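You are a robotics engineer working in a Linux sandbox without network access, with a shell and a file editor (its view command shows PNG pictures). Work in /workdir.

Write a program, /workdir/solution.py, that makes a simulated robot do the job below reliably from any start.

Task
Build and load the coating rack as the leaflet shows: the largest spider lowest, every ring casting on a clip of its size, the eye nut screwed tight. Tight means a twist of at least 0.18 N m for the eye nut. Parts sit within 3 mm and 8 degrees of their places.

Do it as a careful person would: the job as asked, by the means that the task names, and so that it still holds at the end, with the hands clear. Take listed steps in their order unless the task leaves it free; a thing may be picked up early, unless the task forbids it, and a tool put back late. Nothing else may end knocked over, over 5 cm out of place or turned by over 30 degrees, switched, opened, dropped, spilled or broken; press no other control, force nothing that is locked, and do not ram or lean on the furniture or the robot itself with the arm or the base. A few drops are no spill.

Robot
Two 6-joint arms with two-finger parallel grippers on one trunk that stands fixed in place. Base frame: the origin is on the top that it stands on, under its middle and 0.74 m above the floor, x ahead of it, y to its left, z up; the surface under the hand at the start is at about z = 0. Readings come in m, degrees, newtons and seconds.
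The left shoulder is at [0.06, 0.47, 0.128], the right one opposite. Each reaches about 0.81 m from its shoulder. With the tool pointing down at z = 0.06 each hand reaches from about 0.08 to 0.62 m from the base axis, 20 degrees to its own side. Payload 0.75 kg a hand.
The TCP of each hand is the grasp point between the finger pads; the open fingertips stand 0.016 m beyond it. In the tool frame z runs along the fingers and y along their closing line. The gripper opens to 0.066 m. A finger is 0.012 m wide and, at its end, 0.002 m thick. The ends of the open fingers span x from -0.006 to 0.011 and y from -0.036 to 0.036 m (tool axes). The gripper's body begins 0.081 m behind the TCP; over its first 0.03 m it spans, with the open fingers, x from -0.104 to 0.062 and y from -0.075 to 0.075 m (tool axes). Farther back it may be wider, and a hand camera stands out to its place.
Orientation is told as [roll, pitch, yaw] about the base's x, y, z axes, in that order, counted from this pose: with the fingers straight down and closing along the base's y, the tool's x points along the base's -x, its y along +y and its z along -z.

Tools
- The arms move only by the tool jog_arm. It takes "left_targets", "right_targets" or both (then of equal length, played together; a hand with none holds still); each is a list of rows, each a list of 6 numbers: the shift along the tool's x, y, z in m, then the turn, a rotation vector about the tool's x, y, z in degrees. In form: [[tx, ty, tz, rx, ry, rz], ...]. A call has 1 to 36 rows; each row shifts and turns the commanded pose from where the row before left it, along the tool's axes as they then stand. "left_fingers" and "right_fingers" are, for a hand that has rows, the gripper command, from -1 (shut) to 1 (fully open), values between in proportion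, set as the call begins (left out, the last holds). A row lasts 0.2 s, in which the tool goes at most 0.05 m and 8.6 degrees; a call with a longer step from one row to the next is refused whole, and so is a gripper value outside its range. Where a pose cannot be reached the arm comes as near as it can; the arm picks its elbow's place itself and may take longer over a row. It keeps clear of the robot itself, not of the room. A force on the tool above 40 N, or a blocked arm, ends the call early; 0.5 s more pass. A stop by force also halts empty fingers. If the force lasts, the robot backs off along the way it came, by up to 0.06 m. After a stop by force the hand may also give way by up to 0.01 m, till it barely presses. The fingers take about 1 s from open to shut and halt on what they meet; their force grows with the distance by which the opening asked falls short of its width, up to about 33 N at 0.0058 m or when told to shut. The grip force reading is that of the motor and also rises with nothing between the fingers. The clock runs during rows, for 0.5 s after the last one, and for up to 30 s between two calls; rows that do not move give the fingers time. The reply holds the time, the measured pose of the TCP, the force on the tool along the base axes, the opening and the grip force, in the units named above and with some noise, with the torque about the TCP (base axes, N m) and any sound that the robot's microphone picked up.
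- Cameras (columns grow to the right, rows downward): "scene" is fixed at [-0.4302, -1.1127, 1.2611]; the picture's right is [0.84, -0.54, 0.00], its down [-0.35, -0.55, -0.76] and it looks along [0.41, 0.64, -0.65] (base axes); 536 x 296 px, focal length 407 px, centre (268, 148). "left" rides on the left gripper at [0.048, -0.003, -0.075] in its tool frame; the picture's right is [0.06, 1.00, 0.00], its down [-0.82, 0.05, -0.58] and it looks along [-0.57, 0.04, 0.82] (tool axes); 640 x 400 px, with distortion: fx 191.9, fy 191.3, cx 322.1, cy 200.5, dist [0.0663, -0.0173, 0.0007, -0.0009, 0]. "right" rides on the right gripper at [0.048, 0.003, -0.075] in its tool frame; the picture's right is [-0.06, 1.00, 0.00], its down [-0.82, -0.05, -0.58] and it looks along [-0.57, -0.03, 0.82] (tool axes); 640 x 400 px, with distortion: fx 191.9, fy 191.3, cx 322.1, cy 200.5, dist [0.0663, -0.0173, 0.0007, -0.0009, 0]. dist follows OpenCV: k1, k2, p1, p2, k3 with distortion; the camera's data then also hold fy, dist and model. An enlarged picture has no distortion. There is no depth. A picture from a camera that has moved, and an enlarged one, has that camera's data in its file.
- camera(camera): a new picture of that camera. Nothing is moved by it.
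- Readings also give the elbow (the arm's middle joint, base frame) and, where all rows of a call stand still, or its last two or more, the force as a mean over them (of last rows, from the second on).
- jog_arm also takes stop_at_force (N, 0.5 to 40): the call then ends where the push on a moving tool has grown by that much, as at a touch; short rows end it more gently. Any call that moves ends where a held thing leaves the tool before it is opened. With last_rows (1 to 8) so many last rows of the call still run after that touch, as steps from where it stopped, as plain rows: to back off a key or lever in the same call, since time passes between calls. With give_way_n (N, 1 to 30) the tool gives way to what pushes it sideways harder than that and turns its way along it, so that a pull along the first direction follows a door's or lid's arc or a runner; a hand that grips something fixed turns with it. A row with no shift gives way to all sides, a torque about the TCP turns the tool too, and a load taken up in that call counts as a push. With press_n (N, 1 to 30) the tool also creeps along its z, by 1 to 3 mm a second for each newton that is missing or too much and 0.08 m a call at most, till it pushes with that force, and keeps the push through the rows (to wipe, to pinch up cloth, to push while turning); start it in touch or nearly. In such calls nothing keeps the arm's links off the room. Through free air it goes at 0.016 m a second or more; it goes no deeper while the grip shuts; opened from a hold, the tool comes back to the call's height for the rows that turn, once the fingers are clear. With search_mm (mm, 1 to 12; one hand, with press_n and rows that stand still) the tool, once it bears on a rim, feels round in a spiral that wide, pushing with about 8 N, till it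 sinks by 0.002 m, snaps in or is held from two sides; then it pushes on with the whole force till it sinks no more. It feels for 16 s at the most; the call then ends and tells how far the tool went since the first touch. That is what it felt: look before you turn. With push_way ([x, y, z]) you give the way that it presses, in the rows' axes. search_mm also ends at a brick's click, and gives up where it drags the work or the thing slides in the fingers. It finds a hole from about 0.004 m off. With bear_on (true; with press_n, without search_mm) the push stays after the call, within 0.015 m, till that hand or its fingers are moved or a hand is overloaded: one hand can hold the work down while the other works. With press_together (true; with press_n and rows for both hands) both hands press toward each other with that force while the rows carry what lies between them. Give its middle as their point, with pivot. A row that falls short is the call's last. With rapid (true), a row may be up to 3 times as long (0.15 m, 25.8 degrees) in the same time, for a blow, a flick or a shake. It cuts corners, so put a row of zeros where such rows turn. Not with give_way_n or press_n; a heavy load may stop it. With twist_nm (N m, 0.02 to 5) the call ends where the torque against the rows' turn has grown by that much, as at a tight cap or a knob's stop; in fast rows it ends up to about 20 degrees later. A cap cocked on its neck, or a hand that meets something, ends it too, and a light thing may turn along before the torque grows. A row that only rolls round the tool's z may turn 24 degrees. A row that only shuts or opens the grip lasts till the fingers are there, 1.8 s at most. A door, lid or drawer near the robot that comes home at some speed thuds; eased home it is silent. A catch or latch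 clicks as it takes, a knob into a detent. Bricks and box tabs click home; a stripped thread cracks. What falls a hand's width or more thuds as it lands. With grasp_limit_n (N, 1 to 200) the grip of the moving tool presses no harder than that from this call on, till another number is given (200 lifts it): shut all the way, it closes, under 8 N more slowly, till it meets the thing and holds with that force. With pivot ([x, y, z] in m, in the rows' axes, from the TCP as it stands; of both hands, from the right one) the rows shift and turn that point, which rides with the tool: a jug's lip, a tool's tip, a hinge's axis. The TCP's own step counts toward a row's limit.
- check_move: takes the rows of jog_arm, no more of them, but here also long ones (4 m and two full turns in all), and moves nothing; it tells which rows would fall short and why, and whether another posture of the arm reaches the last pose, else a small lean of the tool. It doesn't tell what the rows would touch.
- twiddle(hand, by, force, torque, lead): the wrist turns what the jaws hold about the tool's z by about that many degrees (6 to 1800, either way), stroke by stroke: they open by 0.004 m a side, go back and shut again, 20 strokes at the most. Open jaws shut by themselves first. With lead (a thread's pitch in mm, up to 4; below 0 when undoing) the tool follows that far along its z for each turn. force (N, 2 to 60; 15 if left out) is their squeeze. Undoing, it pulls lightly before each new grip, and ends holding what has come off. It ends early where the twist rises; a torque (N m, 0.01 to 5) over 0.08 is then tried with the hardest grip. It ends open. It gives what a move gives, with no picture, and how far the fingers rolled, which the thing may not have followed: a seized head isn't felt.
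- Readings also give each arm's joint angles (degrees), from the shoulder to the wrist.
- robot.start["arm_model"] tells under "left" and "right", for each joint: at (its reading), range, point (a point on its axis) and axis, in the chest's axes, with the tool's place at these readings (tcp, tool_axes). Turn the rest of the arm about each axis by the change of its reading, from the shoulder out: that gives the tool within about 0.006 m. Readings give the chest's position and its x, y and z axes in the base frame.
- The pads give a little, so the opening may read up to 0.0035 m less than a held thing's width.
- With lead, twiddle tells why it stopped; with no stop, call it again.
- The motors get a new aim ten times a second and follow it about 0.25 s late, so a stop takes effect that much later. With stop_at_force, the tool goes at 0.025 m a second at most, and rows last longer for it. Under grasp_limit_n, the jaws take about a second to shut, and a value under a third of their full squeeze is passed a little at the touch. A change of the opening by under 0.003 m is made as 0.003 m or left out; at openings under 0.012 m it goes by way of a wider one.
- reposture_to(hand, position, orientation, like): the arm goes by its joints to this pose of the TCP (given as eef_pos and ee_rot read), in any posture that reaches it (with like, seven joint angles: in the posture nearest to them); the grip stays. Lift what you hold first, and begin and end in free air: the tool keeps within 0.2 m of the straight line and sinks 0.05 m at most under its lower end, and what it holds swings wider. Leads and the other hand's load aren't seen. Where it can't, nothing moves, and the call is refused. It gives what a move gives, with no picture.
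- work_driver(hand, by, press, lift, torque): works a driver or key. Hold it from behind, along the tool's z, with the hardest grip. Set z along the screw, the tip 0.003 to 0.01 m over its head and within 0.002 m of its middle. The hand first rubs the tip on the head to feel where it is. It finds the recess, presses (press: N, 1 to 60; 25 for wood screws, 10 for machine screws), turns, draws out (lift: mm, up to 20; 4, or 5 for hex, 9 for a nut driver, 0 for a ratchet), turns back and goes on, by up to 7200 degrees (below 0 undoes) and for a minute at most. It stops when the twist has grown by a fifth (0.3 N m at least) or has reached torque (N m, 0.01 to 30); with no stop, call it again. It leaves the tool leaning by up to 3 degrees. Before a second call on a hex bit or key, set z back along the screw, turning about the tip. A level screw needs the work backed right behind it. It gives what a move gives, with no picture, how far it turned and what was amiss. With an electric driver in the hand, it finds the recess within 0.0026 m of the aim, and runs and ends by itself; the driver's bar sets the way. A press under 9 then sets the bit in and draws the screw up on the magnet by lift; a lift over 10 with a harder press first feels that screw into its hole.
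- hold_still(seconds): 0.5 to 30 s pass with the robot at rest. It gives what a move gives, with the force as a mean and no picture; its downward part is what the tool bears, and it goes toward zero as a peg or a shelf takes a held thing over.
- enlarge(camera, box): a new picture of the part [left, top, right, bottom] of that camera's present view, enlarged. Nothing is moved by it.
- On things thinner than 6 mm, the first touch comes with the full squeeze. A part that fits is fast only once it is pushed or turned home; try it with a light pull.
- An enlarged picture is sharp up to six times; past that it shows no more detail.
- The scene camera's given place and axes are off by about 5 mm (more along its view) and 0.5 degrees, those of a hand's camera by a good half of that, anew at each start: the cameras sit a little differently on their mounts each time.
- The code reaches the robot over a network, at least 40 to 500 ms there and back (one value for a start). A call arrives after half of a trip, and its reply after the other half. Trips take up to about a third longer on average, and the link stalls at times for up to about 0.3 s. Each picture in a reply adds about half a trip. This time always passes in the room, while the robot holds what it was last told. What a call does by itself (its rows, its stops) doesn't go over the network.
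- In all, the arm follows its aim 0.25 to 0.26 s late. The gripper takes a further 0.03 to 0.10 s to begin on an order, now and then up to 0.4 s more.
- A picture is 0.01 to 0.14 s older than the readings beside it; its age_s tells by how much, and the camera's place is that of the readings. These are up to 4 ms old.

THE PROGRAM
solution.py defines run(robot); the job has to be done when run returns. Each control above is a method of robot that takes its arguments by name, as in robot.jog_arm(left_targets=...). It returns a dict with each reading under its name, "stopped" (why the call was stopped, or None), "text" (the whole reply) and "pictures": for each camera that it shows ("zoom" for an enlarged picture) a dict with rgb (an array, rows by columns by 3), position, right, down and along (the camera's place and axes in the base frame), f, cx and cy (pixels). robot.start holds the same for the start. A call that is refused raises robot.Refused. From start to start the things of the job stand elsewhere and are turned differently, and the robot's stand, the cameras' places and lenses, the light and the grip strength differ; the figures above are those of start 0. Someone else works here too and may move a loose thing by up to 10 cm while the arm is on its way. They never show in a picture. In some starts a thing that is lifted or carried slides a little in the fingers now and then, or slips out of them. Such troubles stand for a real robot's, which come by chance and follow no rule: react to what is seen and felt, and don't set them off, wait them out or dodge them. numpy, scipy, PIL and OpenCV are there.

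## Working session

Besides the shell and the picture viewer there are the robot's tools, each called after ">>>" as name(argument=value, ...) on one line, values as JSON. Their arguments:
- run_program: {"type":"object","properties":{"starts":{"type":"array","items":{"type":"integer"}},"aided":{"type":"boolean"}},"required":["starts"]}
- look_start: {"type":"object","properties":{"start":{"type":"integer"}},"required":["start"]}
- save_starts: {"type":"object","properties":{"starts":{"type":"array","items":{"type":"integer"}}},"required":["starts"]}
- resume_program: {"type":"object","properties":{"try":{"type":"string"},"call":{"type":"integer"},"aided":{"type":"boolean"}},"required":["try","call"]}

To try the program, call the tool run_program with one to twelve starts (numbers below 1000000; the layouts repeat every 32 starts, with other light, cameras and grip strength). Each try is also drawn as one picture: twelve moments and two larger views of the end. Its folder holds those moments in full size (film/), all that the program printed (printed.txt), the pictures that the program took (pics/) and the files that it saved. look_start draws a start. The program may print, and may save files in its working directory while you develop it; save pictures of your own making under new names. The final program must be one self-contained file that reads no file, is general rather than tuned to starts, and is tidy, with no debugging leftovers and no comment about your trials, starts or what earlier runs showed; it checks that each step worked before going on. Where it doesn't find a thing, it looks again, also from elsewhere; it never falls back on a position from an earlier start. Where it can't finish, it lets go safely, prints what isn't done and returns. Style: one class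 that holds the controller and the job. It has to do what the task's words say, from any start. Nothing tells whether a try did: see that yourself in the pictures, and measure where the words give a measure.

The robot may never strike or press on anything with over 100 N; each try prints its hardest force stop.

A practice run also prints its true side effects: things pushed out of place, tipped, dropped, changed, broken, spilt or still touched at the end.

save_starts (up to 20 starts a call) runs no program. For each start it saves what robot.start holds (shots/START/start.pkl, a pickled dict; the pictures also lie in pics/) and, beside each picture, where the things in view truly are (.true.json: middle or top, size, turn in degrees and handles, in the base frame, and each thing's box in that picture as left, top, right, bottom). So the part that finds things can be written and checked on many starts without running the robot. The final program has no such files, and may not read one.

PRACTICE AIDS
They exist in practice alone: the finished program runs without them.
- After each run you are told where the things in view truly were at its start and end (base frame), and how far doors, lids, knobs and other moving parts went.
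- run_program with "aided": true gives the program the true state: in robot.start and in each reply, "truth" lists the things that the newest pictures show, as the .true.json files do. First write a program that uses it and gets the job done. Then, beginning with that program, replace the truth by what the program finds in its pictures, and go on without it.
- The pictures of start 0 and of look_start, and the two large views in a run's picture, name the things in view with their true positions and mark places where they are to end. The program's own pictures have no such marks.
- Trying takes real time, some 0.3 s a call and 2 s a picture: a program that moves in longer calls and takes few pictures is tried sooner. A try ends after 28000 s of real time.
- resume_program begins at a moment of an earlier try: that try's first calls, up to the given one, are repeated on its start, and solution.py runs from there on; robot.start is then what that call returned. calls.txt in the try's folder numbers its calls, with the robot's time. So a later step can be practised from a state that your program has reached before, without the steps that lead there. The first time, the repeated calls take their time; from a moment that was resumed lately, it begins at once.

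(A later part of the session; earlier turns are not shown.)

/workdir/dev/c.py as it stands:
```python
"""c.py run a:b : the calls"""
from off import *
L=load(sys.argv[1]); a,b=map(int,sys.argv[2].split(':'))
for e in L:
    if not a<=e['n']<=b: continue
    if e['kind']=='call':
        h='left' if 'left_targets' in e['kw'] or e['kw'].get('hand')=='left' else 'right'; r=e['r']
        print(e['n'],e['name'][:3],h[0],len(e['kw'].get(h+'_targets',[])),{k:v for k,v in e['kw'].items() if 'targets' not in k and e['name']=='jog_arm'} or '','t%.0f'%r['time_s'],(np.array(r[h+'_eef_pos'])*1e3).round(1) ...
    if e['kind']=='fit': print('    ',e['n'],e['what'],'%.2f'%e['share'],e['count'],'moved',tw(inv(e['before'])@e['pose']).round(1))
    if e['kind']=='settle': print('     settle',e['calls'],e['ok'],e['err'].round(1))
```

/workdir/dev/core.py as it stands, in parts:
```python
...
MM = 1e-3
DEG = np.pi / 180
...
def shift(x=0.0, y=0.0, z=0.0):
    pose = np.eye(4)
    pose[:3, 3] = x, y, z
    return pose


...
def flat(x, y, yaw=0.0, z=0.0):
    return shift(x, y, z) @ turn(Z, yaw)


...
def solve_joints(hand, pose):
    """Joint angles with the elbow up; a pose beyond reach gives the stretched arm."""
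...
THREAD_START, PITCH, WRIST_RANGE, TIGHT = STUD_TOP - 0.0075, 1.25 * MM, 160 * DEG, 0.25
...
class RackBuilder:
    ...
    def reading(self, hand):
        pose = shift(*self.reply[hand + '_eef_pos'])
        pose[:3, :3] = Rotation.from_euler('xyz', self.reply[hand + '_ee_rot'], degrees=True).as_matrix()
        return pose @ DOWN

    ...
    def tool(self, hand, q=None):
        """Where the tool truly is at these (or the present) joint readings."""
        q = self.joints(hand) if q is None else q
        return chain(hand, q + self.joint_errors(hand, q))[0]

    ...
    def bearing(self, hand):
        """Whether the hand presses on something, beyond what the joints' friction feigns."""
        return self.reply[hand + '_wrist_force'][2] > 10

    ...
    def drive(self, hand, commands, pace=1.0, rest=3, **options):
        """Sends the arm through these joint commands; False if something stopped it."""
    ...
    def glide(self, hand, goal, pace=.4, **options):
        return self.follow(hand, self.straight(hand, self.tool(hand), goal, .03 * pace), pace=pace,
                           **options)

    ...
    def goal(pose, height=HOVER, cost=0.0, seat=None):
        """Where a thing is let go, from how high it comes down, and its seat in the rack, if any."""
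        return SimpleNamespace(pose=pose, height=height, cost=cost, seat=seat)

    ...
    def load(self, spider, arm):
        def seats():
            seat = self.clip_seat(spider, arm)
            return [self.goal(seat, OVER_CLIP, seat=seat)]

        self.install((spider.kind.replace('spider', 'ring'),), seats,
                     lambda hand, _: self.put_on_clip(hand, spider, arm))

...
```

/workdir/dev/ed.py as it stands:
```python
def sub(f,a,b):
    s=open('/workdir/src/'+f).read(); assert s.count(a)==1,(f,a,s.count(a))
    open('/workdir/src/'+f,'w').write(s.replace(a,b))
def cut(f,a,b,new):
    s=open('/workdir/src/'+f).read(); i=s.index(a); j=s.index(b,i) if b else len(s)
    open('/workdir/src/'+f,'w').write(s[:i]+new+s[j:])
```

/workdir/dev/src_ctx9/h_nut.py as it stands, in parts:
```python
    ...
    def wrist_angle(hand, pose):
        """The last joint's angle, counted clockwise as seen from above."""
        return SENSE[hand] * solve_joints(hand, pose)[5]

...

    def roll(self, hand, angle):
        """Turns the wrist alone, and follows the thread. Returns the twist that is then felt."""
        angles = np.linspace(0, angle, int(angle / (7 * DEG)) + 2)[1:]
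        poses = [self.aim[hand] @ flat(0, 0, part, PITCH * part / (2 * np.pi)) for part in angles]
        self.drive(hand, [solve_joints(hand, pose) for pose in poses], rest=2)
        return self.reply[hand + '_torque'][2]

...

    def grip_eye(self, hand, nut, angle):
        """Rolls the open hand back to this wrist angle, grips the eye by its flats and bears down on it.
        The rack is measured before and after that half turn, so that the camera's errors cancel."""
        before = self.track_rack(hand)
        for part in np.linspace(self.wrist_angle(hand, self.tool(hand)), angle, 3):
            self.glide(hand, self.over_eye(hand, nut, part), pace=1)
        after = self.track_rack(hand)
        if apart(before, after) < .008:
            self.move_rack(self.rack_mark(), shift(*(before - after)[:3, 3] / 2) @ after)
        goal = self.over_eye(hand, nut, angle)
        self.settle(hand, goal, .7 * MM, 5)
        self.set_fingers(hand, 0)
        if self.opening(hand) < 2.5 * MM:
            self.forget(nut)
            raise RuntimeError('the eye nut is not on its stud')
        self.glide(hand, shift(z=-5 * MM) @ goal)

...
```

>>> run_program(starts=[47,48,49,50,51,52,53,54,55,56], aided=true)

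```text
start 47: the program ran to its end; ended at 1471 s after 832 calls; force stops 0; side effects: none; picture: runs/046_start47/film.png
truly, at the start (base frame, m): spacer middle [0.413, 0.031, 0.008], turned -108.0 degrees; large spider middle [0.285, -0.225, 0.01], turned -45.0 degrees; large ring casting middle [0.261, 0.365, 0.023], turned 0.0 degrees; large ring casting middle [0.261, 0.299, 0.023], turned 0.0 degrees; large ring casting middle [0.261, 0.233, 0.023], turned 0.0 degrees; large ring casting middle [0.261, 0.167, 0.023], turned 0.0 degrees; spacer middle [0.586, -0.204, 0.008], turned 163.0 degrees; medium spider middle [0.245, -0.44, 0.01], turned -47.0 degrees; medium ring casting middle [0.339, 0.365, 0.023], turned 0.0 degrees; medium ring casting middle [0.339, 0.299, 0.023], turned 0.0 degrees; medium ring casting middle [0.339, 0.233, 0.023], turned 0.0 degrees; medium ring casting middle [0.339, 0.167, 0.023], turned 0.0 degrees; spacer middle [0.478, -0.403, 0.008], turned 159.0 degrees; small spider middle [0.445, -0.205, 0.01], turned -45.0 degrees; small ring casting middle [0.407, 0.365, 0.023], turned 0.0 degrees; small ring casting middle [0.407, 0.299, 0.023], turned 0.0 degrees
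truly, at the end (base frame, m): spacer middle [0.307, 0.013, 0.062], turned -149.0 degrees; large spider middle [0.307, 0.012, 0.044], turned -105.0 degrees; large ring casting middle [0.325, 0.086, 0.039], turned 74.0 degrees; large ring casting middle [0.234, 0.03, 0.039], turned 165.0 degrees; large ring casting middle [0.289, -0.061, 0.039], turned -104.0 degrees; large ring casting middle [0.38, -0.006, 0.039], turned -15.0 degrees; spacer middle [0.307, 0.012, 0.098], turned -154.0 degrees; medium spider middle [0.307, 0.012, 0.08], turned -150.0 degrees; medium ring casting middle [0.36, 0.045, 0.075], turned 30.0 degrees; medium ring casting middle [0.255, -0.02, 0.075], turned -149.0 degrees; medium ring casting middle [0.274, 0.064, 0.075], turned 120.0 degrees; medium ring casting middle [0.34, -0.041, 0.075], turned -59.0 degrees; spacer middle [0.307, 0.011, 0.026], turned 145.0 degrees; small spider middle [0.307, 0.012, 0.116], turned 73.0 degrees; small ring casting middle [0.32, 0.061, 0.111], turned 74.0 degrees; small ring casting middle [0.355, -0.002, 0.111], turned -18.0 degrees
S 140 aside:spacer LS LR  [198 find rack]
LR LR LR> LR S MS MR MR MR MR S SS SR SR SR SR C LN> N  [650 find rack]
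|||||||25 26 25 14 27 27 28 34 base 0.03
The rack is built and loaded, its eye nut tight.
cpu 85 calls 832

start 48: the program ran to its end; ended at 1909 s after 869 calls; force stops 0; side effects: none; picture: runs/046_start48/film.png
truly, at the start (base frame, m): spacer middle [0.392, -0.182, 0.008], turned -115.0 degrees; large spider middle [0.285, -0.075, 0.01], turned -45.0 degrees; large ring casting middle [0.295, 0.566, 0.023], turned -29.0 degrees; large ring casting middle [0.263, 0.508, 0.023], turned -29.0 degrees; large ring casting middle [0.231, 0.45, 0.023], turned -29.0 degrees; large ring casting middle [0.2, 0.392, 0.023], turned -29.0 degrees; spacer middle [0.438, -0.263, 0.008], turned -29.0 degrees; medium spider middle [0.212, -0.261, 0.01], turned -68.0 degrees; medium ring casting middle [0.363, 0.528, 0.023], turned -29.0 degrees; medium ring casting middle [0.331, 0.47, 0.023], turned -29.0 degrees; medium ring casting middle [0.3, 0.412, 0.023], turned -29.0 degrees; medium ring casting middle [0.268, 0.354, 0.023], turned -29.0 degrees; spacer middle [0.391, -0.289, 0.008], turned -122.0 degrees; small spider middle [0.445, -0.055, 0.01], turned -45.0 degrees; small ring casting middle [0.391, 0.437, 0.023], turned -29.0 degrees; small ring casting middle [0.359, 0.379, 0.023], turned -29.0 degrees
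truly, at the end (base frame, m): spacer middle [0.309, 0.16, 0.026], turned -113.0 degrees; large spider middle [0.31, 0.16, 0.044], turned -1.0 degrees; large ring casting middle [0.385, 0.16, 0.039], turned -1.0 degrees; large ring casting middle [0.309, 0.235, 0.039], turned 88.0 degrees; large ring casting middle [0.235, 0.159, 0.039], turned 179.0 degrees; large ring casting middle [0.31, 0.085, 0.039], turned -91.0 degrees; spacer middle [0.31, 0.16, 0.062], turned 21.0 degrees; medium spider middle [0.31, 0.16, 0.08], turned -137.0 degrees; medium ring casting middle [0.353, 0.115, 0.075], turned -48.0 degrees; medium ring casting middle [0.355, 0.203, 0.075], turned 43.0 degrees; medium ring casting middle [0.266, 0.205, 0.075], turned 132.0 degrees; medium ring casting middle [0.266, 0.117, 0.075], turned -138.0 degrees; spacer middle [0.31, 0.161, 0.098], turned -3.0 degrees; small spider middle [0.31, 0.16, 0.116], turned -3.0 degrees; small ring casting middle [0.361, 0.158, 0.111], turned -4.0 degrees; small ring casting middle [0.26, 0.162, 0.111], turned 175.0 degrees
S> S LS LR LR LR LR S> S Trying again: the spacer is not where it was.
 [284 put away]
S MS> MS MR MR MR MR S> S SS SR SR SR SR C> C LN> Trying again: the lying nut is not where it was.
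 [648 put away]
LN> LN> N ||||||10 15 17 16 19 21 23 26 base 0.04
|26 28 32 base 0.04
The rack is built and loaded, its eye nut tight.
cpu 135 calls 869

start 49: the program ran to its end; ended at 1522 s after 793 calls; force stops 0; side effects: none; picture: runs/046_start49/film.png
truly, at the start (base frame, m): spacer middle [0.396, -0.203, 0.008], turned -88.0 degrees; large spider middle [0.285, -0.075, 0.01], turned -45.0 degrees; large ring casting middle [0.219, 0.543, 0.023], turned 4.0 degrees; large ring casting middle [0.223, 0.477, 0.023], turned 4.0 degrees; large ring casting middle [0.228, 0.411, 0.023], turned 4.0 degrees; large ring casting middle [0.232, 0.346, 0.023], turned 4.0 degrees; spacer middle [0.481, -0.284, 0.008], turned 175.0 degrees; medium spider middle [0.24, -0.272, 0.01], turned -49.0 degrees; medium ring casting middle [0.297, 0.548, 0.023], turned 4.0 degrees; medium ring casting middle [0.301, 0.482, 0.023], turned 4.0 degrees; medium ring casting middle [0.305, 0.416, 0.023], turned 4.0 degrees; medium ring casting middle [0.31, 0.35, 0.023], turned 4.0 degrees; spacer middle [0.404, -0.365, 0.008], turned -109.0 degrees; small spider middle [0.445, -0.055, 0.01], turned -45.0 degrees; small ring casting middle [0.365, 0.552, 0.023], turned 4.0 degrees; small ring casting middle [0.369, 0.486, 0.023], turned 4.0 degrees
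truly, at the end (base frame, m): spacer middle [0.31, 0.16, 0.062], turned 30.0 degrees; large spider middle [0.31, 0.16, 0.044], turned -1.0 degrees; large ring casting middle [0.31, 0.235, 0.039], turned 88.0 degrees; large ring casting middle [0.235, 0.16, 0.039], turned 178.0 degrees; large ring casting middle [0.31, 0.085, 0.039], turned -91.0 degrees; large ring casting middle [0.384, 0.16, 0.039], turned -2.0 degrees; spacer middle [0.31, 0.16, 0.098], turned 172.0 degrees; medium spider middle [0.31, 0.16, 0.08], turned 43.0 degrees; medium ring casting middle [0.265, 0.116, 0.075], turned -137.0 degrees; medium ring casting middle [0.354, 0.116, 0.075], turned -47.0 degrees; medium ring casting middle [0.354, 0.204, 0.075], turned 43.0 degrees; medium ring casting middle [0.266, 0.204, 0.075], turned 133.0 degrees; spacer middle [0.31, 0.16, 0.026], turned -111.0 degrees; small spider middle [0.31, 0.16, 0.116], turned -4.0 degrees; small ring casting middle [0.36, 0.158, 0.111], turned -2.0 degrees; small ring casting middle [0.312, 0.21, 0.111], turned 86.0 degrees
S LS LR LR LR LR S MS> Trying again: the medium spider is not where it was.
 [290 put away]
MS MR MR MR MR S SS SR SR SR SR C LN> N |||||||18 20 23 23 24 24 30 31 base 0.04
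The rack is built and loaded, its eye nut tight.
cpu 80 calls 793

start 50: the program ran to its end; ended at 1544 s after 731 calls; force stops 0; side effects: none; picture: runs/046_start50/film.png
truly, at the start (base frame, m): spacer middle [0.47, -0.293, 0.008], turned -123.0 degrees; large spider middle [0.233, -0.182, 0.01], turned -43.0 degrees; large ring casting middle [0.308, 0.516, 0.023], turned -26.0 degrees; large ring casting middle [0.279, 0.457, 0.023], turned -26.0 degrees; large ring casting middle [0.25, 0.397, 0.023], turned -26.0 degrees; large ring casting middle [0.221, 0.338, 0.023], turned -26.0 degrees; spacer middle [0.399, -0.302, 0.008], turned -108.0 degrees; medium spider middle [0.27, -0.345, 0.01], turned -45.0 degrees; medium ring casting middle [0.378, 0.481, 0.023], turned -26.0 degrees; medium ring casting middle [0.349, 0.422, 0.023], turned -26.0 degrees; medium ring casting middle [0.32, 0.363, 0.023], turned -26.0 degrees; medium ring casting middle [0.291, 0.304, 0.023], turned -26.0 degrees; spacer middle [0.42, -0.414, 0.008], turned -96.0 degrees; small spider middle [0.445, -0.155, 0.01], turned -45.0 degrees; small ring casting middle [0.439, 0.451, 0.023], turned -26.0 degrees; small ring casting middle [0.41, 0.392, 0.023], turned -26.0 degrees
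truly, at the end (base frame, m): spacer middle [0.308, 0.062, 0.062], turned -32.0 degrees; large spider middle [0.309, 0.062, 0.044], turned -90.0 degrees; large ring casting middle [0.311, -0.014, 0.039], turned -91.0 degrees; large ring casting middle [0.384, 0.063, 0.039], turned 0.0 degrees; large ring casting middle [0.307, 0.136, 0.039], turned 90.0 degrees; large ring casting middle [0.234, 0.06, 0.039], turned 180.0 degrees; spacer middle [0.31, 0.061, 0.026], turned -18.0 degrees; medium spider middle [0.308, 0.062, 0.08], turned -138.0 degrees; medium ring casting middle [0.263, 0.019, 0.075], turned -138.0 degrees; medium ring casting middle [0.351, 0.016, 0.075], turned -47.0 degrees; medium ring casting middle [0.353, 0.105, 0.075], turned 42.0 degrees; medium ring casting middle [0.266, 0.107, 0.075], turned 132.0 degrees; spacer middle [0.308, 0.062, 0.098], turned -95.0 degrees; small spider middle [0.309, 0.062, 0.116], turned -5.0 degrees; small ring casting middle [0.312, 0.112, 0.111], turned 84.0 degrees; small ring casting middle [0.258, 0.065, 0.111], turned 174.0 degrees
S LS LR LR LR LR S MS MR MR MR MR S SS SR SR SR SR C N  [562 find rack]
||||||13 20 19 22 22 26 28 31 base 0.04
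The rack is built and loaded, its eye nut tight.
cpu 36 calls 731

start 51: the program ran to its end; ended at 1792 s after 846 calls; force stops 0; side effects: none; picture: runs/046_start51/film.png
truly, at the start (base frame, m): spacer middle [0.386, -0.349, 0.008], turned 72.0 degrees; large spider middle [0.285, -0.075, 0.01], turned -45.0 degrees; large ring casting middle [0.223, 0.542, 0.023], turned 22.0 degrees; large ring casting middle [0.249, 0.481, 0.023], turned 22.0 degrees; large ring casting middle [0.274, 0.42, 0.023], turned 22.0 degrees; large ring casting middle [0.299, 0.359, 0.023], turned 22.0 degrees; spacer middle [0.597, -0.136, 0.008], turned -64.0 degrees; medium spider middle [0.142, -0.259, 0.01], turned -74.0 degrees; medium ring casting middle [0.296, 0.572, 0.023], turned 22.0 degrees; medium ring casting middle [0.321, 0.511, 0.023], turned 22.0 degrees; medium ring casting middle [0.346, 0.45, 0.023], turned 22.0 degrees; medium ring casting middle [0.371, 0.389, 0.023], turned 22.0 degrees; spacer middle [0.379, -0.259, 0.008], turned -119.0 degrees; small spider middle [0.445, -0.055, 0.01], turned -45.0 degrees; small ring casting middle [0.358, 0.598, 0.023], turned 22.0 degrees; small ring casting middle [0.384, 0.537, 0.023], turned 22.0 degrees
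truly, at the end (base frame, m): spacer middle [0.311, 0.158, 0.026], turned 111.0 degrees; large spider middle [0.311, 0.159, 0.044], turned -2.0 degrees; large ring casting middle [0.386, 0.159, 0.039], turned -2.0 degrees; large ring casting middle [0.312, 0.234, 0.039], turned 88.0 degrees; large ring casting middle [0.237, 0.159, 0.039], turned 178.0 degrees; large ring casting middle [0.311, 0.084, 0.039], turned -92.0 degrees; spacer middle [0.31, 0.159, 0.098], turned -72.0 degrees; medium spider middle [0.311, 0.159, 0.08], turned -48.0 degrees; medium ring casting middle [0.356, 0.201, 0.075], turned 42.0 degrees; medium ring casting middle [0.266, 0.117, 0.075], turned -139.0 degrees; medium ring casting middle [0.354, 0.114, 0.075], turned -48.0 degrees; medium ring casting middle [0.269, 0.204, 0.075], turned 133.0 degrees; spacer middle [0.311, 0.159, 0.062], turned 62.0 degrees; small spider middle [0.311, 0.159, 0.116], turned -94.0 degrees; small ring casting middle [0.361, 0.156, 0.111], turned -4.0 degrees; small ring casting middle [0.313, 0.209, 0.111], turned 86.0 degrees
106 aside:collar S> S LS LR LR LR LR S> S MS> MS MR MR MR MR S> S SS SR SR SR SR C N> N |||||||16 15 25 22 23 28 27 33 base 0.04
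The rack is built and loaded, its eye nut tight.
cpu 102 calls 846

start 52: the program ran to its end; ended at 1525 s after 786 calls; force stops 0; side effects: none; picture: runs/046_start52/film.png
truly, at the start (base frame, m): spacer middle [0.399, -0.343, 0.008], turned -92.0 degrees; large spider middle [0.28, -0.23, 0.01], turned -49.0 degrees; large ring casting middle [0.245, 0.395, 0.023], turned 13.0 degrees; large ring casting middle [0.26, 0.331, 0.023], turned 13.0 degrees; large ring casting middle [0.274, 0.266, 0.023], turned 13.0 degrees; large ring casting middle [0.289, 0.202, 0.023], turned 13.0 degrees; spacer middle [0.462, -0.408, 0.008], turned -107.0 degrees; medium spider middle [0.27, -0.395, 0.01], turned -45.0 degrees; medium ring casting middle [0.321, 0.412, 0.023], turned 13.0 degrees; medium ring casting middle [0.336, 0.348, 0.023], turned 13.0 degrees; medium ring casting middle [0.35, 0.283, 0.023], turned 13.0 degrees; medium ring casting middle [0.365, 0.219, 0.023], turned 13.0 degrees; spacer middle [0.459, -0.454, 0.008], turned 178.0 degrees; small spider middle [0.445, -0.205, 0.01], turned -45.0 degrees; small ring casting middle [0.388, 0.427, 0.023], turned 13.0 degrees; small ring casting middle [0.402, 0.363, 0.023], turned 13.0 degrees
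truly, at the end (base frame, m): spacer middle [0.31, 0.012, 0.062], turned 117.0 degrees; large spider middle [0.309, 0.011, 0.044], turned -92.0 degrees; large ring casting middle [0.31, 0.086, 0.039], turned 87.0 degrees; large ring casting middle [0.235, 0.013, 0.039], turned 177.0 degrees; large ring casting middle [0.308, -0.064, 0.039], turned -93.0 degrees; large ring casting middle [0.385, 0.01, 0.039], turned -2.0 degrees; spacer middle [0.309, 0.011, 0.098], turned -79.0 degrees; medium spider middle [0.309, 0.011, 0.08], turned -136.0 degrees; medium ring casting middle [0.353, 0.055, 0.075], turned 43.0 degrees; medium ring casting middle [0.265, 0.055, 0.075], turned 133.0 degrees; medium ring casting middle [0.353, -0.032, 0.075], turned -46.0 degrees; medium ring casting middle [0.266, -0.033, 0.075], turned -136.0 degrees; spacer middle [0.309, 0.011, 0.026], turned -158.0 degrees; small spider middle [0.309, 0.011, 0.116], turned 85.0 degrees; small ring casting middle [0.26, 0.014, 0.111], turned 176.0 degrees; small ring casting middle [0.359, 0.008, 0.111], turned -4.0 degrees
S LS LR LR LR LR> LR S MS MR MR MR MR S SS SR SR SR SR C  [557 find rack]
LN> LN> N  [619 find rack]
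|||||||16 23 22 22 24 24 28 32 base 0.04
The rack is built and loaded, its eye nut tight.
cpu 78 calls 786

start 53: the program ran to its end; ended at 1910 s after 869 calls; force stops 0; side effects: none; picture: runs/046_start53/film.png
truly, at the start (base frame, m): spacer middle [0.417, -0.188, 0.008], turned -78.0 degrees; large spider middle [0.285, -0.075, 0.01], turned -45.0 degrees; large ring casting middle [0.271, 0.523, 0.023], turned 8.0 degrees; large ring casting middle [0.28, 0.458, 0.023], turned 8.0 degrees; large ring casting middle [0.289, 0.392, 0.023], turned 8.0 degrees; large ring casting middle [0.298, 0.327, 0.023], turned 8.0 degrees; spacer middle [0.485, -0.338, 0.008], turned -13.0 degrees; medium spider middle [0.211, -0.264, 0.01], turned -62.0 degrees; medium ring casting middle [0.348, 0.534, 0.023], turned 8.0 degrees; medium ring casting middle [0.357, 0.468, 0.023], turned 8.0 degrees; medium ring casting middle [0.366, 0.403, 0.023], turned 8.0 degrees; medium ring casting middle [0.375, 0.337, 0.023], turned 8.0 degrees; spacer middle [0.382, -0.285, 0.008], turned -69.0 degrees; small spider middle [0.445, -0.055, 0.01], turned -45.0 degrees; small ring casting middle [0.415, 0.543, 0.023], turned 8.0 degrees; small ring casting middle [0.424, 0.477, 0.023], turned 8.0 degrees
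truly, at the end (base frame, m): spacer middle [0.31, 0.16, 0.098], turned 91.0 degrees; large spider middle [0.31, 0.16, 0.044], turned -1.0 degrees; large ring casting middle [0.308, 0.235, 0.039], turned 89.0 degrees; large ring casting middle [0.235, 0.159, 0.039], turned 180.0 degrees; large ring casting middle [0.31, 0.086, 0.039], turned -91.0 degrees; large ring casting middle [0.384, 0.161, 0.039], turned -1.0 degrees; spacer middle [0.31, 0.16, 0.062], turned 15.0 degrees; medium spider middle [0.31, 0.16, 0.08], turned -46.0 degrees; medium ring casting middle [0.354, 0.205, 0.075], turned 43.0 degrees; medium ring casting middle [0.266, 0.117, 0.075], turned -137.0 degrees; medium ring casting middle [0.353, 0.116, 0.075], turned -47.0 degrees; medium ring casting middle [0.266, 0.204, 0.075], turned 134.0 degrees; spacer middle [0.31, 0.16, 0.026], turned 103.0 degrees; small spider middle [0.31, 0.16, 0.116], turned -93.0 degrees; small ring casting middle [0.36, 0.159, 0.111], turned -3.0 degrees; small ring casting middle [0.311, 0.21, 0.111], turned 87.0 degrees
S> S LS  [171 grip [-1.5 -1.1  5.9 -1.5  0.   3.3]]
LR LR LR LR S> S MS> MS MR MR MR MR S> S SS SR SR SR SR C> C LN>   # 675 jog_arm STOPPED stopped in row 6 (right hand): the held thing left the tool; the commanded pose is now the measured one []
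Trying again: the right arm was stopped on its way.
 [675 put away]
LN> N |||||||13 20 18 18 21 25 28 31 base 0.03
The rack is built and loaded, its eye nut tight.
cpu 115 calls 869

start 54: the program ran to its end; ended at 1407 s after 792 calls; force stops 0; side effects: none; picture: runs/046_start54/film.png
truly, at the start (base frame, m): spacer middle [0.416, -0.343, 0.008], turned -92.0 degrees; large spider middle [0.285, -0.225, 0.01], turned -45.0 degrees; large ring casting middle [0.258, 0.364, 0.023], turned 2.0 degrees; large ring casting middle [0.26, 0.298, 0.023], turned 2.0 degrees; large ring casting middle [0.262, 0.232, 0.023], turned 2.0 degrees; large ring casting middle [0.264, 0.166, 0.023], turned 2.0 degrees; spacer middle [0.475, -0.498, 0.008], turned 2.0 degrees; medium spider middle [0.257, -0.441, 0.01], turned -61.0 degrees; medium ring casting middle [0.336, 0.366, 0.023], turned 2.0 degrees; medium ring casting middle [0.338, 0.3, 0.023], turned 2.0 degrees; medium ring casting middle [0.34, 0.234, 0.023], turned 2.0 degrees; medium ring casting middle [0.342, 0.168, 0.023], turned 2.0 degrees; spacer middle [0.407, -0.482, 0.008], turned -94.0 degrees; small spider middle [0.445, -0.205, 0.01], turned -45.0 degrees; small ring casting middle [0.408, 0.235, 0.023], turned 2.0 degrees; small ring casting middle [0.41, 0.169, 0.023], turned 2.0 degrees
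truly, at the end (base frame, m): spacer middle [0.306, 0.014, 0.098], turned 81.0 degrees; large spider middle [0.306, 0.014, 0.044], turned -95.0 degrees; large ring casting middle [0.311, 0.089, 0.039], turned 85.0 degrees; large ring casting middle [0.231, 0.018, 0.039], turned 175.0 degrees; large ring casting middle [0.302, -0.061, 0.039], turned -95.0 degrees; large ring casting middle [0.381, 0.009, 0.039], turned -5.0 degrees; spacer middle [0.306, 0.014, 0.062], turned -34.0 degrees; medium spider middle [0.306, 0.014, 0.08], turned -140.0 degrees; medium ring casting middle [0.352, 0.055, 0.075], turned 39.0 degrees; medium ring casting middle [0.26, -0.027, 0.075], turned -140.0 degrees; medium ring casting middle [0.266, 0.061, 0.075], turned 130.0 degrees; medium ring casting middle [0.347, -0.032, 0.075], turned -49.0 degrees; spacer middle [0.306, 0.015, 0.026], turned -66.0 degrees; small spider middle [0.306, 0.014, 0.116], turned 83.0 degrees; small ring casting middle [0.256, 0.019, 0.111], turned 174.0 degrees; small ring casting middle [0.356, 0.01, 0.111], turned -6.0 degrees
S LS LR  [167 find rack]
LR LR LR> LR S MS MR MR MR MR S SS SR SR SR SR C LN>   # 593 jog_arm STOPPED stopped in row 6 (right hand): the held thing left the tool; the commanded pose is now the measured one []
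Trying again: the lying nut is not in the fingers.
 [593 put away]
LN> N ||||||16 20 21 21 24 29 25 36 base 0.04
The rack is built and loaded, its eye nut tight.
cpu 86 calls 792

start 55: the program ran to its end; ended at 1688 s after 833 calls; force stops 0; side effects: none; picture: runs/046_start55/film.png
truly, at the start (base frame, m): spacer middle [0.407, -0.287, 0.008], turned -103.0 degrees; large spider middle [0.285, -0.175, 0.01], turned -45.0 degrees; large ring casting middle [0.213, 0.401, 0.023], turned 1.0 degrees; large ring casting middle [0.214, 0.335, 0.023], turned 1.0 degrees; large ring casting middle [0.214, 0.269, 0.023], turned 1.0 degrees; large ring casting middle [0.215, 0.203, 0.023], turned 1.0 degrees; spacer middle [0.644, -0.229, 0.008], turned 118.0 degrees; medium spider middle [0.239, -0.318, 0.01], turned -39.0 degrees; medium ring casting middle [0.291, 0.402, 0.023], turned 1.0 degrees; medium ring casting middle [0.292, 0.336, 0.023], turned 1.0 degrees; medium ring casting middle [0.292, 0.27, 0.023], turned 1.0 degrees; medium ring casting middle [0.293, 0.204, 0.023], turned 1.0 degrees; spacer middle [0.466, -0.443, 0.008], turned -150.0 degrees; small spider middle [0.445, -0.155, 0.01], turned -45.0 degrees; small ring casting middle [0.359, 0.403, 0.023], turned 1.0 degrees; small ring casting middle [0.36, 0.337, 0.023], turned 1.0 degrees
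truly, at the end (base frame, m): spacer middle [0.311, 0.059, 0.098], turned -109.0 degrees; large spider middle [0.311, 0.06, 0.044], turned -91.0 degrees; large ring casting middle [0.31, 0.135, 0.039], turned 89.0 degrees; large ring casting middle [0.236, 0.06, 0.039], turned 179.0 degrees; large ring casting middle [0.385, 0.06, 0.039], turned -2.0 degrees; large ring casting middle [0.312, -0.015, 0.039], turned -91.0 degrees; spacer middle [0.31, 0.06, 0.062], turned 83.0 degrees; medium spider middle [0.31, 0.06, 0.08], turned 132.0 degrees; medium ring casting middle [0.355, 0.103, 0.075], turned 42.0 degrees; medium ring casting middle [0.266, 0.017, 0.075], turned -138.0 degrees; medium ring casting middle [0.268, 0.105, 0.075], turned 132.0 degrees; medium ring casting middle [0.354, 0.014, 0.075], turned -47.0 degrees; spacer middle [0.311, 0.06, 0.026], turned 142.0 degrees; small spider middle [0.311, 0.06, 0.116], turned -3.0 degrees; small ring casting middle [0.312, 0.11, 0.111], turned 87.0 degrees; small ring casting middle [0.26, 0.06, 0.111], turned 177.0 degrees
100 aside:medium ring S LS   # 161 jog_arm STOPPED stopped in row 7 (right hand): the held thing left the tool; the commanded pose is now the measured one []
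Trying again: the right arm was stopped on its way.
 [161 put away]
LS LR LR LR LR S   # 292 jog_arm STOPPED stopped in row 6 (right hand): the held thing left the tool; the commanded pose is now the measured one []
Trying again: the right arm was stopped on its way.
 [292 put away]
S MS MR MR Trying again: the medium ring is not where it was.
 [385 put away]
MR MR MR LS> S SS SR SR SR SR C N ||||||17 12 19 19 21 22 25 34 base 0.04
The rack is built and loaded, its eye nut tight.
cpu 76 calls 833

start 56: the program ran to its end; ended at 1952 s after 903 calls; force stops 0; side effects: none; picture: runs/046_start56/film.png
truly, at the start (base frame, m): spacer middle [0.399, -0.392, 0.008], turned -96.0 degrees; large spider middle [0.285, -0.275, 0.01], turned -45.0 degrees; large ring casting middle [0.196, 0.339, 0.023], turned -25.0 degrees; large ring casting middle [0.168, 0.279, 0.023], turned -25.0 degrees; large ring casting middle [0.14, 0.22, 0.023], turned -25.0 degrees; large ring casting middle [0.112, 0.16, 0.023], turned -25.0 degrees; spacer middle [0.496, -0.381, 0.008], turned -72.0 degrees; medium spider middle [0.27, -0.445, 0.01], turned -45.0 degrees; medium ring casting middle [0.266, 0.306, 0.023], turned -25.0 degrees; medium ring casting middle [0.238, 0.246, 0.023], turned -25.0 degrees; medium ring casting middle [0.21, 0.186, 0.023], turned -25.0 degrees; medium ring casting middle [0.182, 0.127, 0.023], turned -25.0 degrees; spacer middle [0.477, -0.551, 0.008], turned -98.0 degrees; small spider middle [0.445, -0.255, 0.01], turned -45.0 degrees; small ring casting middle [0.328, 0.277, 0.023], turned -25.0 degrees; small ring casting middle [0.3, 0.217, 0.023], turned -25.0 degrees
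truly, at the end (base frame, m): spacer middle [0.309, -0.044, 0.026], turned -61.0 degrees; large spider middle [0.309, -0.044, 0.044], turned 89.0 degrees; large ring casting middle [0.384, -0.044, 0.039], turned -2.0 degrees; large ring casting middle [0.309, 0.032, 0.039], turned 88.0 degrees; large ring casting middle [0.308, -0.118, 0.039], turned -91.0 degrees; large ring casting middle [0.234, -0.043, 0.039], turned 179.0 degrees; spacer middle [0.309, -0.044, 0.098], turned 74.0 degrees; medium spider middle [0.309, -0.043, 0.08], turned 134.0 degrees; medium ring casting middle [0.353, 0.0, 0.075], turned 43.0 degrees; medium ring casting middle [0.353, -0.087, 0.075], turned -46.0 degrees; medium ring casting middle [0.266, -0.087, 0.075], turned -136.0 degrees; medium ring casting middle [0.265, 0.0, 0.075], turned 133.0 degrees; spacer middle [0.309, -0.043, 0.062], turned -120.0 degrees; small spider middle [0.309, -0.043, 0.116], turned -4.0 degrees; small ring casting middle [0.311, 0.007, 0.111], turned 86.0 degrees; small ring casting middle [0.259, -0.041, 0.111], turned 177.0 degrees
S LS LR LR> LR> LR LR> LR LR S MS MR> MR> MR> MR MR> MR MR MR S SS SR SR SR SR C   # 684 jog_arm STOPPED stopped in row 6 (right hand): the held thing left the tool; the commanded pose is now the measured one []
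Trying again: the collar is not in the fingers.
 [684 put away]
C LN> N ||||||18 19 21 17 21 25 29 29 base 0.03
The rack is built and loaded, its eye nut tight.
cpu 98 calls 903
```

```bash
cd /workdir/dev; python3 - <<'P'
from off import *
import glob
for run in sorted(glob.glob('/workdir/runs/04[0126]_start*')):
    name=run.split('/')[-1]
    try: L=load(name)
    except Exception as e: continue
    st=[e for e in L if e['kind']=='note' and e['what']=='stroke']
    if not st: continue
    tq=[x for e in st[-2:] for x in e['tq']]
    calls=[e for e in L if e['kind']=='call' and e['n']<=st[-1]['n']][-6:]
    h='left' if 'left_targets' in calls[-1]['kw'] else 'right'
    F=np.mean([e['r'][h+'_wrist_force'] for e in calls],0)
    pics=[e for e in L if e['kind']=='pic' and e['truth']]
    def sp(e):
        t=[t for t in e['truth'] if t['name']=='large spider']
        return (t[0]['yaw']+45)%90-45 if t else None
    ys=[sp(e) for e in pics if e['n']>st[0]['n']-30]
    k=[i for i,x in enumerate(tq) if x>.14]
    print(name,h[0],'F',F.round(0),'yaw',ys[0],ys[-1],' '.join('%.0f'%(100*x) for x in tq[k[0]-1:]))
P
```

```text
040_start11 l F [ 0. -2.  7.] yaw 0.0 -1.0 14 17 20 18 22 22 25 24 31 29
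040_start13 r F [0. 0. 4.] yaw 0.0 -1.0 7 15 17 13 17 17 19 24 24 27 36
040_start14 r F [ 1.  2. -2.] yaw 0.0 0.0 10 21 19 21 27 29
040_start17 l F [-2. -0. 11.] yaw 0.0 0.0 12 16 17 18 18 18 17 23 23 26 27 32
040_start20 l F [ 2. -5. -2.] yaw 1.0 0.0 14 15 17 14 20 19 23 23 25 25 27 35
040_start24 r F [ 1.  1. -1.] yaw 0.0 -1.0 11 17 16 14 16 16 22 22 20 24 29 30
040_start25 l F [-0. -1.  5.] yaw 1.0 0.0 9 20 24 23 26 25 29 29 37
040_start27 r F [2. 1. 4.] yaw 0.0 0.0 11 15 16 14 17 16 25 22 22 25 27 32
041_start32 l F [ 1. -4. -1.] yaw 0.0 -2.0 12 17 20 17 18 24 25 30 28
041_start33 l F [-0. -2.  1.] yaw 0.0 0.0 12 16 23 19 21 23 24 24 30 29
041_start34 r F [-1. -4. 11.] yaw 0.0 0.0 13 16 16 15 18 19 25 24 26 30 34
041_start35 l F [ 0. -2.  2.] yaw 0.0 -1.0 10 17 20 20 19 24 28 27 34
041_start36 r F [ 1. -0.  6.] yaw -1.0 -1.0 10 16 20 23 22 30 25 31 34
041_start37 r F [ 2.  2. -4.] yaw 1.0 2.0 13 16 16 16 19 19 22 25 26 29 26 29 28 29 37
041_start39 r F [-2. -3. 10.] yaw -1.0 -1.0 14 16 16 22 23 21 24 27 28 30
042_start38 r F [ 2.  2. -3.] yaw 0.0 0.0 10 16 16 17 16 13 19 20 24 30 28
042_start40 l F [-1.  1.  6.] yaw 0.0 -2.0 10 19 19 24 30 32
042_start41 l F [ 1. -1.  3.] yaw 1.0 0.0 8 20 15 17 20 21 21 21 26 31
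042_start42 l F [ 0. -2. -4.] yaw 0.0 -3.0 9 20 19 21 21 24 28 27 30 30
042_start43 l F [ 0. -1. -4.] yaw 1.0 -2.0 8 16 20 19 20 24 21 21 24 26 27 29 32
042_start44 l F [ 0. -1.  6.] yaw 0.0 -2.0 6 15 11 15 12 16 10 18 20 19 21 20 20 25 27 29 36 38
042_start45 r F [ 0. -1. 11.] yaw 0.0 0.0 14 15 18 21 22 22 24 28 28 36
042_start46 r F [-1. -3.  3.] yaw 0.0 1.0 12 18 18 20 21 28 26 31 28
046_start47 l F [-1.  1. -6.] yaw 0.0 -1.0 11 16 9 14 17 19 21 22 19 27 25 25 26 25 14 27 27 28 34
046_start48 l F [ 1. -1.  4.] yaw 1.0 -1.0 10 15 17 16 19 21 23 26 26 28 32
046_start49 l F [-1.  0. 14.] yaw 0.0 -1.0 14 18 18 20 23 23 24 24 30 31
046_start50 l F [-0. -0.  6.] yaw 2.0 1.0 10 20 18 16 13 20 19 22 22 26 28 31
046_start51 l F [-1.  0.  8.] yaw 0.0 -1.0 9 16 15 16 15 25 22 23 28 27 33
046_start52 l F [ 1. -2.  1.] yaw 1.0 -1.0 7 15 17 16 23 22 22 24 24 28 32
046_start53 l F [-3.  2. 12.] yaw 1.0 1.0 6 16 17 13 20 18 18 21 25 28 31
046_start54 l F [-1. -0. -3.] yaw 1.0 -3.0 8 16 16 20 21 21 24 29 25 36
046_start55 l F [-2.  2.  1.] yaw 0.0 0.0 10 17 12 19 19 21 22 25 34
046_start56 r F [0. 1. 0.] yaw 0.0 0.0 13 17 18 19 21 17 21 25 29 29
```

```bash
cd /workdir/dev; ls ../runs/046_start47; python3 - <<'P'
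from off import *
L=load('046_start47'); st=[e for e in L if e['kind']=='note' and e['what']=='stroke']; print([e['n'] for e in st]); print([(e['name'],e['n']) for e in L if e['kind']=='snap'][-3:])
P
python3 c.py 046_start47 792:832 | cut -c1-190
```

```text
calls.txt
film
film.png
log.pkl
pics
printed.txt
solution.py
[682, 702, 722, 742, 763, 794, 828]
[('17', 570), ('18', 592), ('19', 623)]
792 jog l 4  t1411 [308.5   8.5 178.2] [0.5, 1.1, 152.0] F [1.9, -2.2, 5.2] T [0.04, 0.0, 0.03] w 0.0049 25.1 
793 jog l 4  t1413 [308.5   8.5 178.2] [0.3, 1.1, 144.0] F [-0.6, -0.5, 3.5] T [-0.03, -0.04, 0.05] w 0.0049 25.0 
794 jog l 3  t1414 [308.5   8.6 178.2] [0.3, 1.2, 138.4] F [0.4, -0.4, 2.0] T [0.04, -0.01, 0.02] w 0.0049 24.9 
795 jog l 2 {'left_fingers': 1.0} t1416 [308.4   8.6 178. ] [0.2, 1.1, 137.9] F [0.2, 0.0, -0.2] T [0.02, 0.01, 0.01] w 0.0658 0.0 
     796 small spider 0.77 88 moved [ 0.7 -0.3 -1.6  0.1 -0.  -1.7]
797 jog l 5  t1417 [307.7   8.5 178.8] [0.1, 0.8, 137.7] F [-2.2, 4.7, -1.4] T [-0.04, -0.01, -0.01] w 0.0658 0.0 
798 jog l 20  t1422 [308.    8.9 182.2] [1.0, 0.0, -132.4] F [0.8, -0.1, 0.3] T [0.07, -0.01, 0.0] w 0.0658 0.0 
799 jog l 20  t1426 [308.1   8.4 183.2] [-0.1, -1.2, -41.9] F [-1.4, 1.8, -1.1] T [-0.07, -0.01, 0.01] w 0.0658 0.1 
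     800 small spider 0.76 87 moved [-1.3  0.5 -1.6  0.2  0.1 -1.5]
801 rep l 0  t1427 [307.6   7.4 179.5] [-0.1, -1.1, -42.0] F [0.6, -0.2, 1.6] T [0.04, 0.05, -0.02] w 0.0658 0.1 
     settle 1 True [ 0.  -0.5 -0.2  0.2 -0.2  0.2]
802 jog l 2 {'left_fingers': -1.0} t1429 [307.8   8.8 175.3] [0.3, -0.2, -41.9] F [-2.6, 4.9, -0.3] T [-0.07, 0.03, 0.0] w 0.0063 25.0 
803 jog l 5  t1431 [307.8   8.8 175.3] [0.3, -0.4, -41.9] F [2.2, -3.2, 0.1] T [0.11, 0.03, 0.03] w 0.0063 25.1 
804 jog l 4  t1432 [307.6   8.6 175.4] [0.1, -0.9, -49.1] F [1.4, -3.9, 0.3] T [0.07, 0.02, 0.04] w 0.0063 25.2 
805 jog l 4  t1434 [307.6   8.7 175.4] [0.3, -0.9, -57.1] F [1.9, -3.3, -0.3] T [0.07, 0.04, 0.04] w 0.0063 24.7 
806 jog l 4  t1435 [307.7   8.8 175.4] [0.4, -1.0, -64.5] F [3.0, -4.9, 0.6] T [0.08, 0.05, 0.12] w 0.0063 24.2 
807 jog l 3  t1436 [307.7   8.9 175.4] [0.4, -1.0, -66.6] F [1.3, -4.0, -1.0] T [0.03, 0.08, 0.12] w 0.0063 24.9 
808 jog l 3  t1437 [307.6   8.9 175.4] [0.5, -0.9, -68.7] F [0.7, -2.7, -5.7] T [-0.2, 0.06, 0.09] w 0.0063 24.8 
809 jog l 3  t1438 [307.6   8.9 175.4] [0.5, -1.0, -70.8] F [3.9, -5.5, -0.2] T [0.08, 0.17, 0.12] w 0.0063 25.4 
810 jog l 3  t1440 [307.4   9.1 175.5] [0.6, -0.9, -72.4] F [1.1, -3.1, -1.8] T [-0.03, 0.14, 0.11] w 0.0063 24.7 
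811 jog l 3  t1441 [307.4   9.1 175.5] [0.6, -0.9, -74.3] F [2.3, -3.1, -1.6] T [-0.02, 0.17, 0.16] w 0.0063 24.4 
812 jog l 3  t1442 [307.3   9.3 175.5] [0.7, -0.8, -76.3] F [-1.2, 0.9, -8.5] T [-0.3, 0.03, 0.09] w 0.0063 24.9 
813 jog l 3  t1443 [307.3   9.3 175.5] [0.7, -0.8, -78.2] F [1.6, -3.7, -1.9] T [0.01, 0.15, 0.14] w 0.0063 24.9 
814 jog l 3  t1444 [307.3   9.3 175.5] [0.7, -0.8, -80.1] F [2.6, -3.3, -2.2] T [0.02, 0.16, 0.17] w 0.0063 25.0 
815 jog l 3  t1445 [307.3   9.3 175.5] [0.8, -0.8, -82.3] F [1.7, -2.7, -1.5] T [0.0, 0.16, 0.19] w 0.0063 25.2 
816 jog l 3  t1447 [307.4   9.3 175.8] [0.8, -0.8, -84.2] F [2.0, -3.8, -0.7] T [0.02, 0.15, 0.21] w 0.0063 25.0 
817 jog l 3  t1448 [307.4   9.3 175.8] [0.8, -0.8, -86.1] F [2.4, -4.0, -1.7] T [-0.04, 0.19, 0.22] w 0.0063 25.3 
818 jog l 3  t1449 [306.7   9.6 176. ] [0.8, -0.6, -88.4] F [-1.5, 1.5, -8.9] T [-0.1, 0.15, 0.19] w 0.0059 25.5 
819 jog l 3  t1450 [306.7   9.6 176.1] [0.8, -0.6, -89.8] F [0.9, -2.7, -1.3] T [0.12, 0.21, 0.27] w 0.0059 25.4 
820 jog l 3  t1451 [306.6   9.5 176.1] [0.8, -0.6, -91.7] F [-0.5, 0.7, -7.5] T [-0.05, 0.18, 0.25] w 0.0059 24.6 
821 jog l 3  t1452 [306.5   9.4 176.1] [0.8, -0.6, -93.9] F [1.2, -1.6, -4.4] T [0.03, 0.22, 0.25] w 0.0059 25.1 
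822 jog l 3  t1454 [306.4   9.4 176.2] [0.7, -0.6, -95.5] F [0.4, -1.6, -3.3] T [0.03, 0.23, 0.26] w 0.0059 25.2 
823 jog l 3  t1455 [306.2   9.2 176.2] [0.7, -0.6, -97.8] F [-0.9, 0.1, -6.4] T [0.02, 0.17, 0.25] w 0.0059 25.1 
824 jog l 3  t1456 [305.5  10.2 177.1] [0.5, -0.3, -100.2] F [-2.6, 3.6, -9.4] T [-0.16, 0.05, 0.14] w 0.0049 24.7 
825 jog l 3  t1457 [306.    9.9 177.2] [0.7, -0.3, -101.8] F [-2.0, 3.3, -6.8] T [-0.01, 0.11, 0.27] w 0.0049 24.9 
826 jog l 3  t1458 [306.    9.8 177.2] [0.7, -0.3, -103.8] F [-0.9, 2.3, -6.9] T [-0.04, 0.1, 0.27] w 0.0049 24.7 
827 jog l 3  t1460 [306.    9.7 177.2] [0.6, -0.3, -105.8] F [-0.2, -0.6, -2.8] T [0.07, 0.09, 0.28] w 0.0049 24.9 
828 jog l 3  t1461 [306.    9.7 177.2] [0.6, -0.3, -107.7] F [-0.2, -0.5, -3.5] T [0.06, 0.12, 0.34] w 0.0049 25.3 
829 jog l 2 {'left_fingers': 1.0} t1462 [306.1   9.6 177.5] [0.7, -0.3, -109.6] F [-0.5, -0.4, -0.4] T [0.01, 0.02, 0.01] w 0.0661 0.1 
830 jog l 2 {'left_fingers': 1.0} t1464 [306.2   9.5 177.9] [0.8, -0.4, -109.6] F [0.1, 0.2, -0.5] T [-0.03, 0.03, -0.02] w 0.0661 0.0 
831 jog l 27  t1470 [254.2 468.5 270.9] [0.5, -0.9, 0.1] F [1.5, 0.1, 1.6] T [0.02, -0.05, 0.03] w 0.0661 0.1 
832 jog r 2 {'right_fingers': 1.0} t1471 [ 251.5 -472.2  268.9] [-1.4, -0.1, -1.8] F [0.5, -1.0, 0.5] T [0.02, 0.07, -0.01] w 0.0658 0.0 
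```

```bash
cd /workdir/dev; python3 - <<'P'
from ed import *
cut('h_nut.py','    def roll(self','    def grip_eye','''    def roll(self, hand, angle, sink):
        """Turns the wrist alone, and follows the thread and sinks. Returns the twist that is then felt."""
        depth, shares = PITCH * angle / (2 * np.pi) + sink, np.linspace(0, 1, int(angle / (7 * DEG)) + 2)[1:]
        poses = [self.aim[hand] @ flat(0, 0, share * angle, share * depth) for share in shares]
        self.drive(hand, [solve_joints(hand, pose) for pose in poses], rest=2)
        return self.reply[hand + '_torque'][2]

    def stroke(self, hand, running, step):
        """One clockwise stroke; True if the nut is tight then. Once it resists, the steps are small and
        the hand bears down harder, so that the stand doesn't turn along.
        running: the twists felt so far while it ran freely."""
        felt, sunk = [0.0, 0.0], 0.0
        while np.mean(felt[-2:]) < TIGHT and len(felt) < 60:
            left = WRIST_RANGE - self.wrist_angle(hand, self.reading(hand))
            if left < 3 * DEG:
                break
            resists = max(felt[-2:]) > .35 * TIGHT
            sink = MM * (resists and sunk < .01 and not self.bearing(hand))
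            twist = self.roll(hand, min(left, 2 * DEG if resists else step), sink)
            felt.append(twist - np.median(running or [twist]))
            sunk += sink
            if felt[-1] < .35 * TIGHT:
                running.append(twist)
        self.roll(hand, 0, -sunk)
        return np.mean(felt[-2:]) >= TIGHT

''')
sub('h_nut.py',"self.glide(hand, shift(z=-5 * MM) @ goal)","self.glide(hand, shift(z=min(0, self.tool(hand)[2, 3] - goal[2, 3]) - 5 * MM) @ goal)")
P
cat rest.py; cd /workdir; dev/build.sh dev/rest.py runs/046_start47 19
```

```text
def experiment(b):
    n=[sum(t.fitted for t in b.things)]; inst=b.install
    def install(kinds,*a):
        if n[0]>0:
            n[0]-=1; return [t for t in b.all_of(*kinds) if t.fitted][0]
        return inst(kinds,*a)
    b.__class__=type('R',(Dev,),dict(survey=lambda s:None,install=lambda s,k,*a:install(k,*a)))
    b.run()
resume at call 623
```

>>> resume_program(try="046_start47", call=623, aided=true)

```text
start 47: the program ran to its end; ended at 1481 s after 223 calls; force stops 0; side effects: none; picture: runs/047_start47/film.png
truly, at the start (base frame, m): spacer middle [0.413, 0.031, 0.008], turned -108.0 degrees; large spider middle [0.285, -0.225, 0.01], turned -45.0 degrees; large ring casting middle [0.261, 0.365, 0.023], turned 0.0 degrees; large ring casting middle [0.261, 0.299, 0.023], turned 0.0 degrees; large ring casting middle [0.261, 0.233, 0.023], turned 0.0 degrees; large ring casting middle [0.261, 0.167, 0.023], turned 0.0 degrees; spacer middle [0.586, -0.204, 0.008], turned 163.0 degrees; medium spider middle [0.245, -0.44, 0.01], turned -47.0 degrees; medium ring casting middle [0.339, 0.365, 0.023], turned 0.0 degrees; medium ring casting middle [0.339, 0.299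, 0.023], turned 0.0 degrees; medium ring casting middle [0.339, 0.233, 0.023], turned 0.0 degrees; medium ring casting middle [0.339, 0.167, 0.023], turned 0.0 degrees; spacer middle [0.478, -0.403, 0.008], turned 159.0 degrees; small spider middle [0.445, -0.205, 0.01], turned -45.0 degrees; small ring casting middle [0.407, 0.365, 0.023], turned 0.0 degrees; small ring casting middle [0.407, 0.299, 0.023], turned 0.0 degrees
truly, at the end (base frame, m): spacer middle [0.306, 0.014, 0.062], turned -137.0 degrees; large spider middle [0.306, 0.014, 0.044], turned -94.0 degrees; large ring casting middle [0.309, 0.089, 0.039], turned 86.0 degrees; large ring casting middle [0.231, 0.017, 0.039], turned 176.0 degrees; large ring casting middle [0.303, -0.061, 0.039], turned -93.0 degrees; large ring casting middle [0.381, 0.011, 0.039], turned -4.0 degrees; spacer middle [0.306, 0.014, 0.098], turned -143.0 degrees; medium spider middle [0.306, 0.014, 0.08], turned -138.0 degrees; medium ring casting middle [0.351, 0.056, 0.075], turned 41.0 degrees; medium ring casting middle [0.261, -0.028, 0.075], turned -138.0 degrees; medium ring casting middle [0.263, 0.058, 0.075], turned 131.0 degrees; medium ring casting middle [0.349, -0.032, 0.075], turned -47.0 degrees; spacer middle [0.306, 0.013, 0.026], turned 156.0 degrees; small spider middle [0.306, 0.014, 0.116], turned 84.0 degrees; small ring casting middle [0.309, 0.064, 0.111], turned 85.0 degrees; small ring casting middle [0.356, 0.009, 0.111], turned -6.0 degrees
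LN> N  [649 find rack]
|||||||19 17 22 24 29 28 32 26 base 0.04
The rack is built and loaded, its eye nut tight.
cpu 16 calls 846
```

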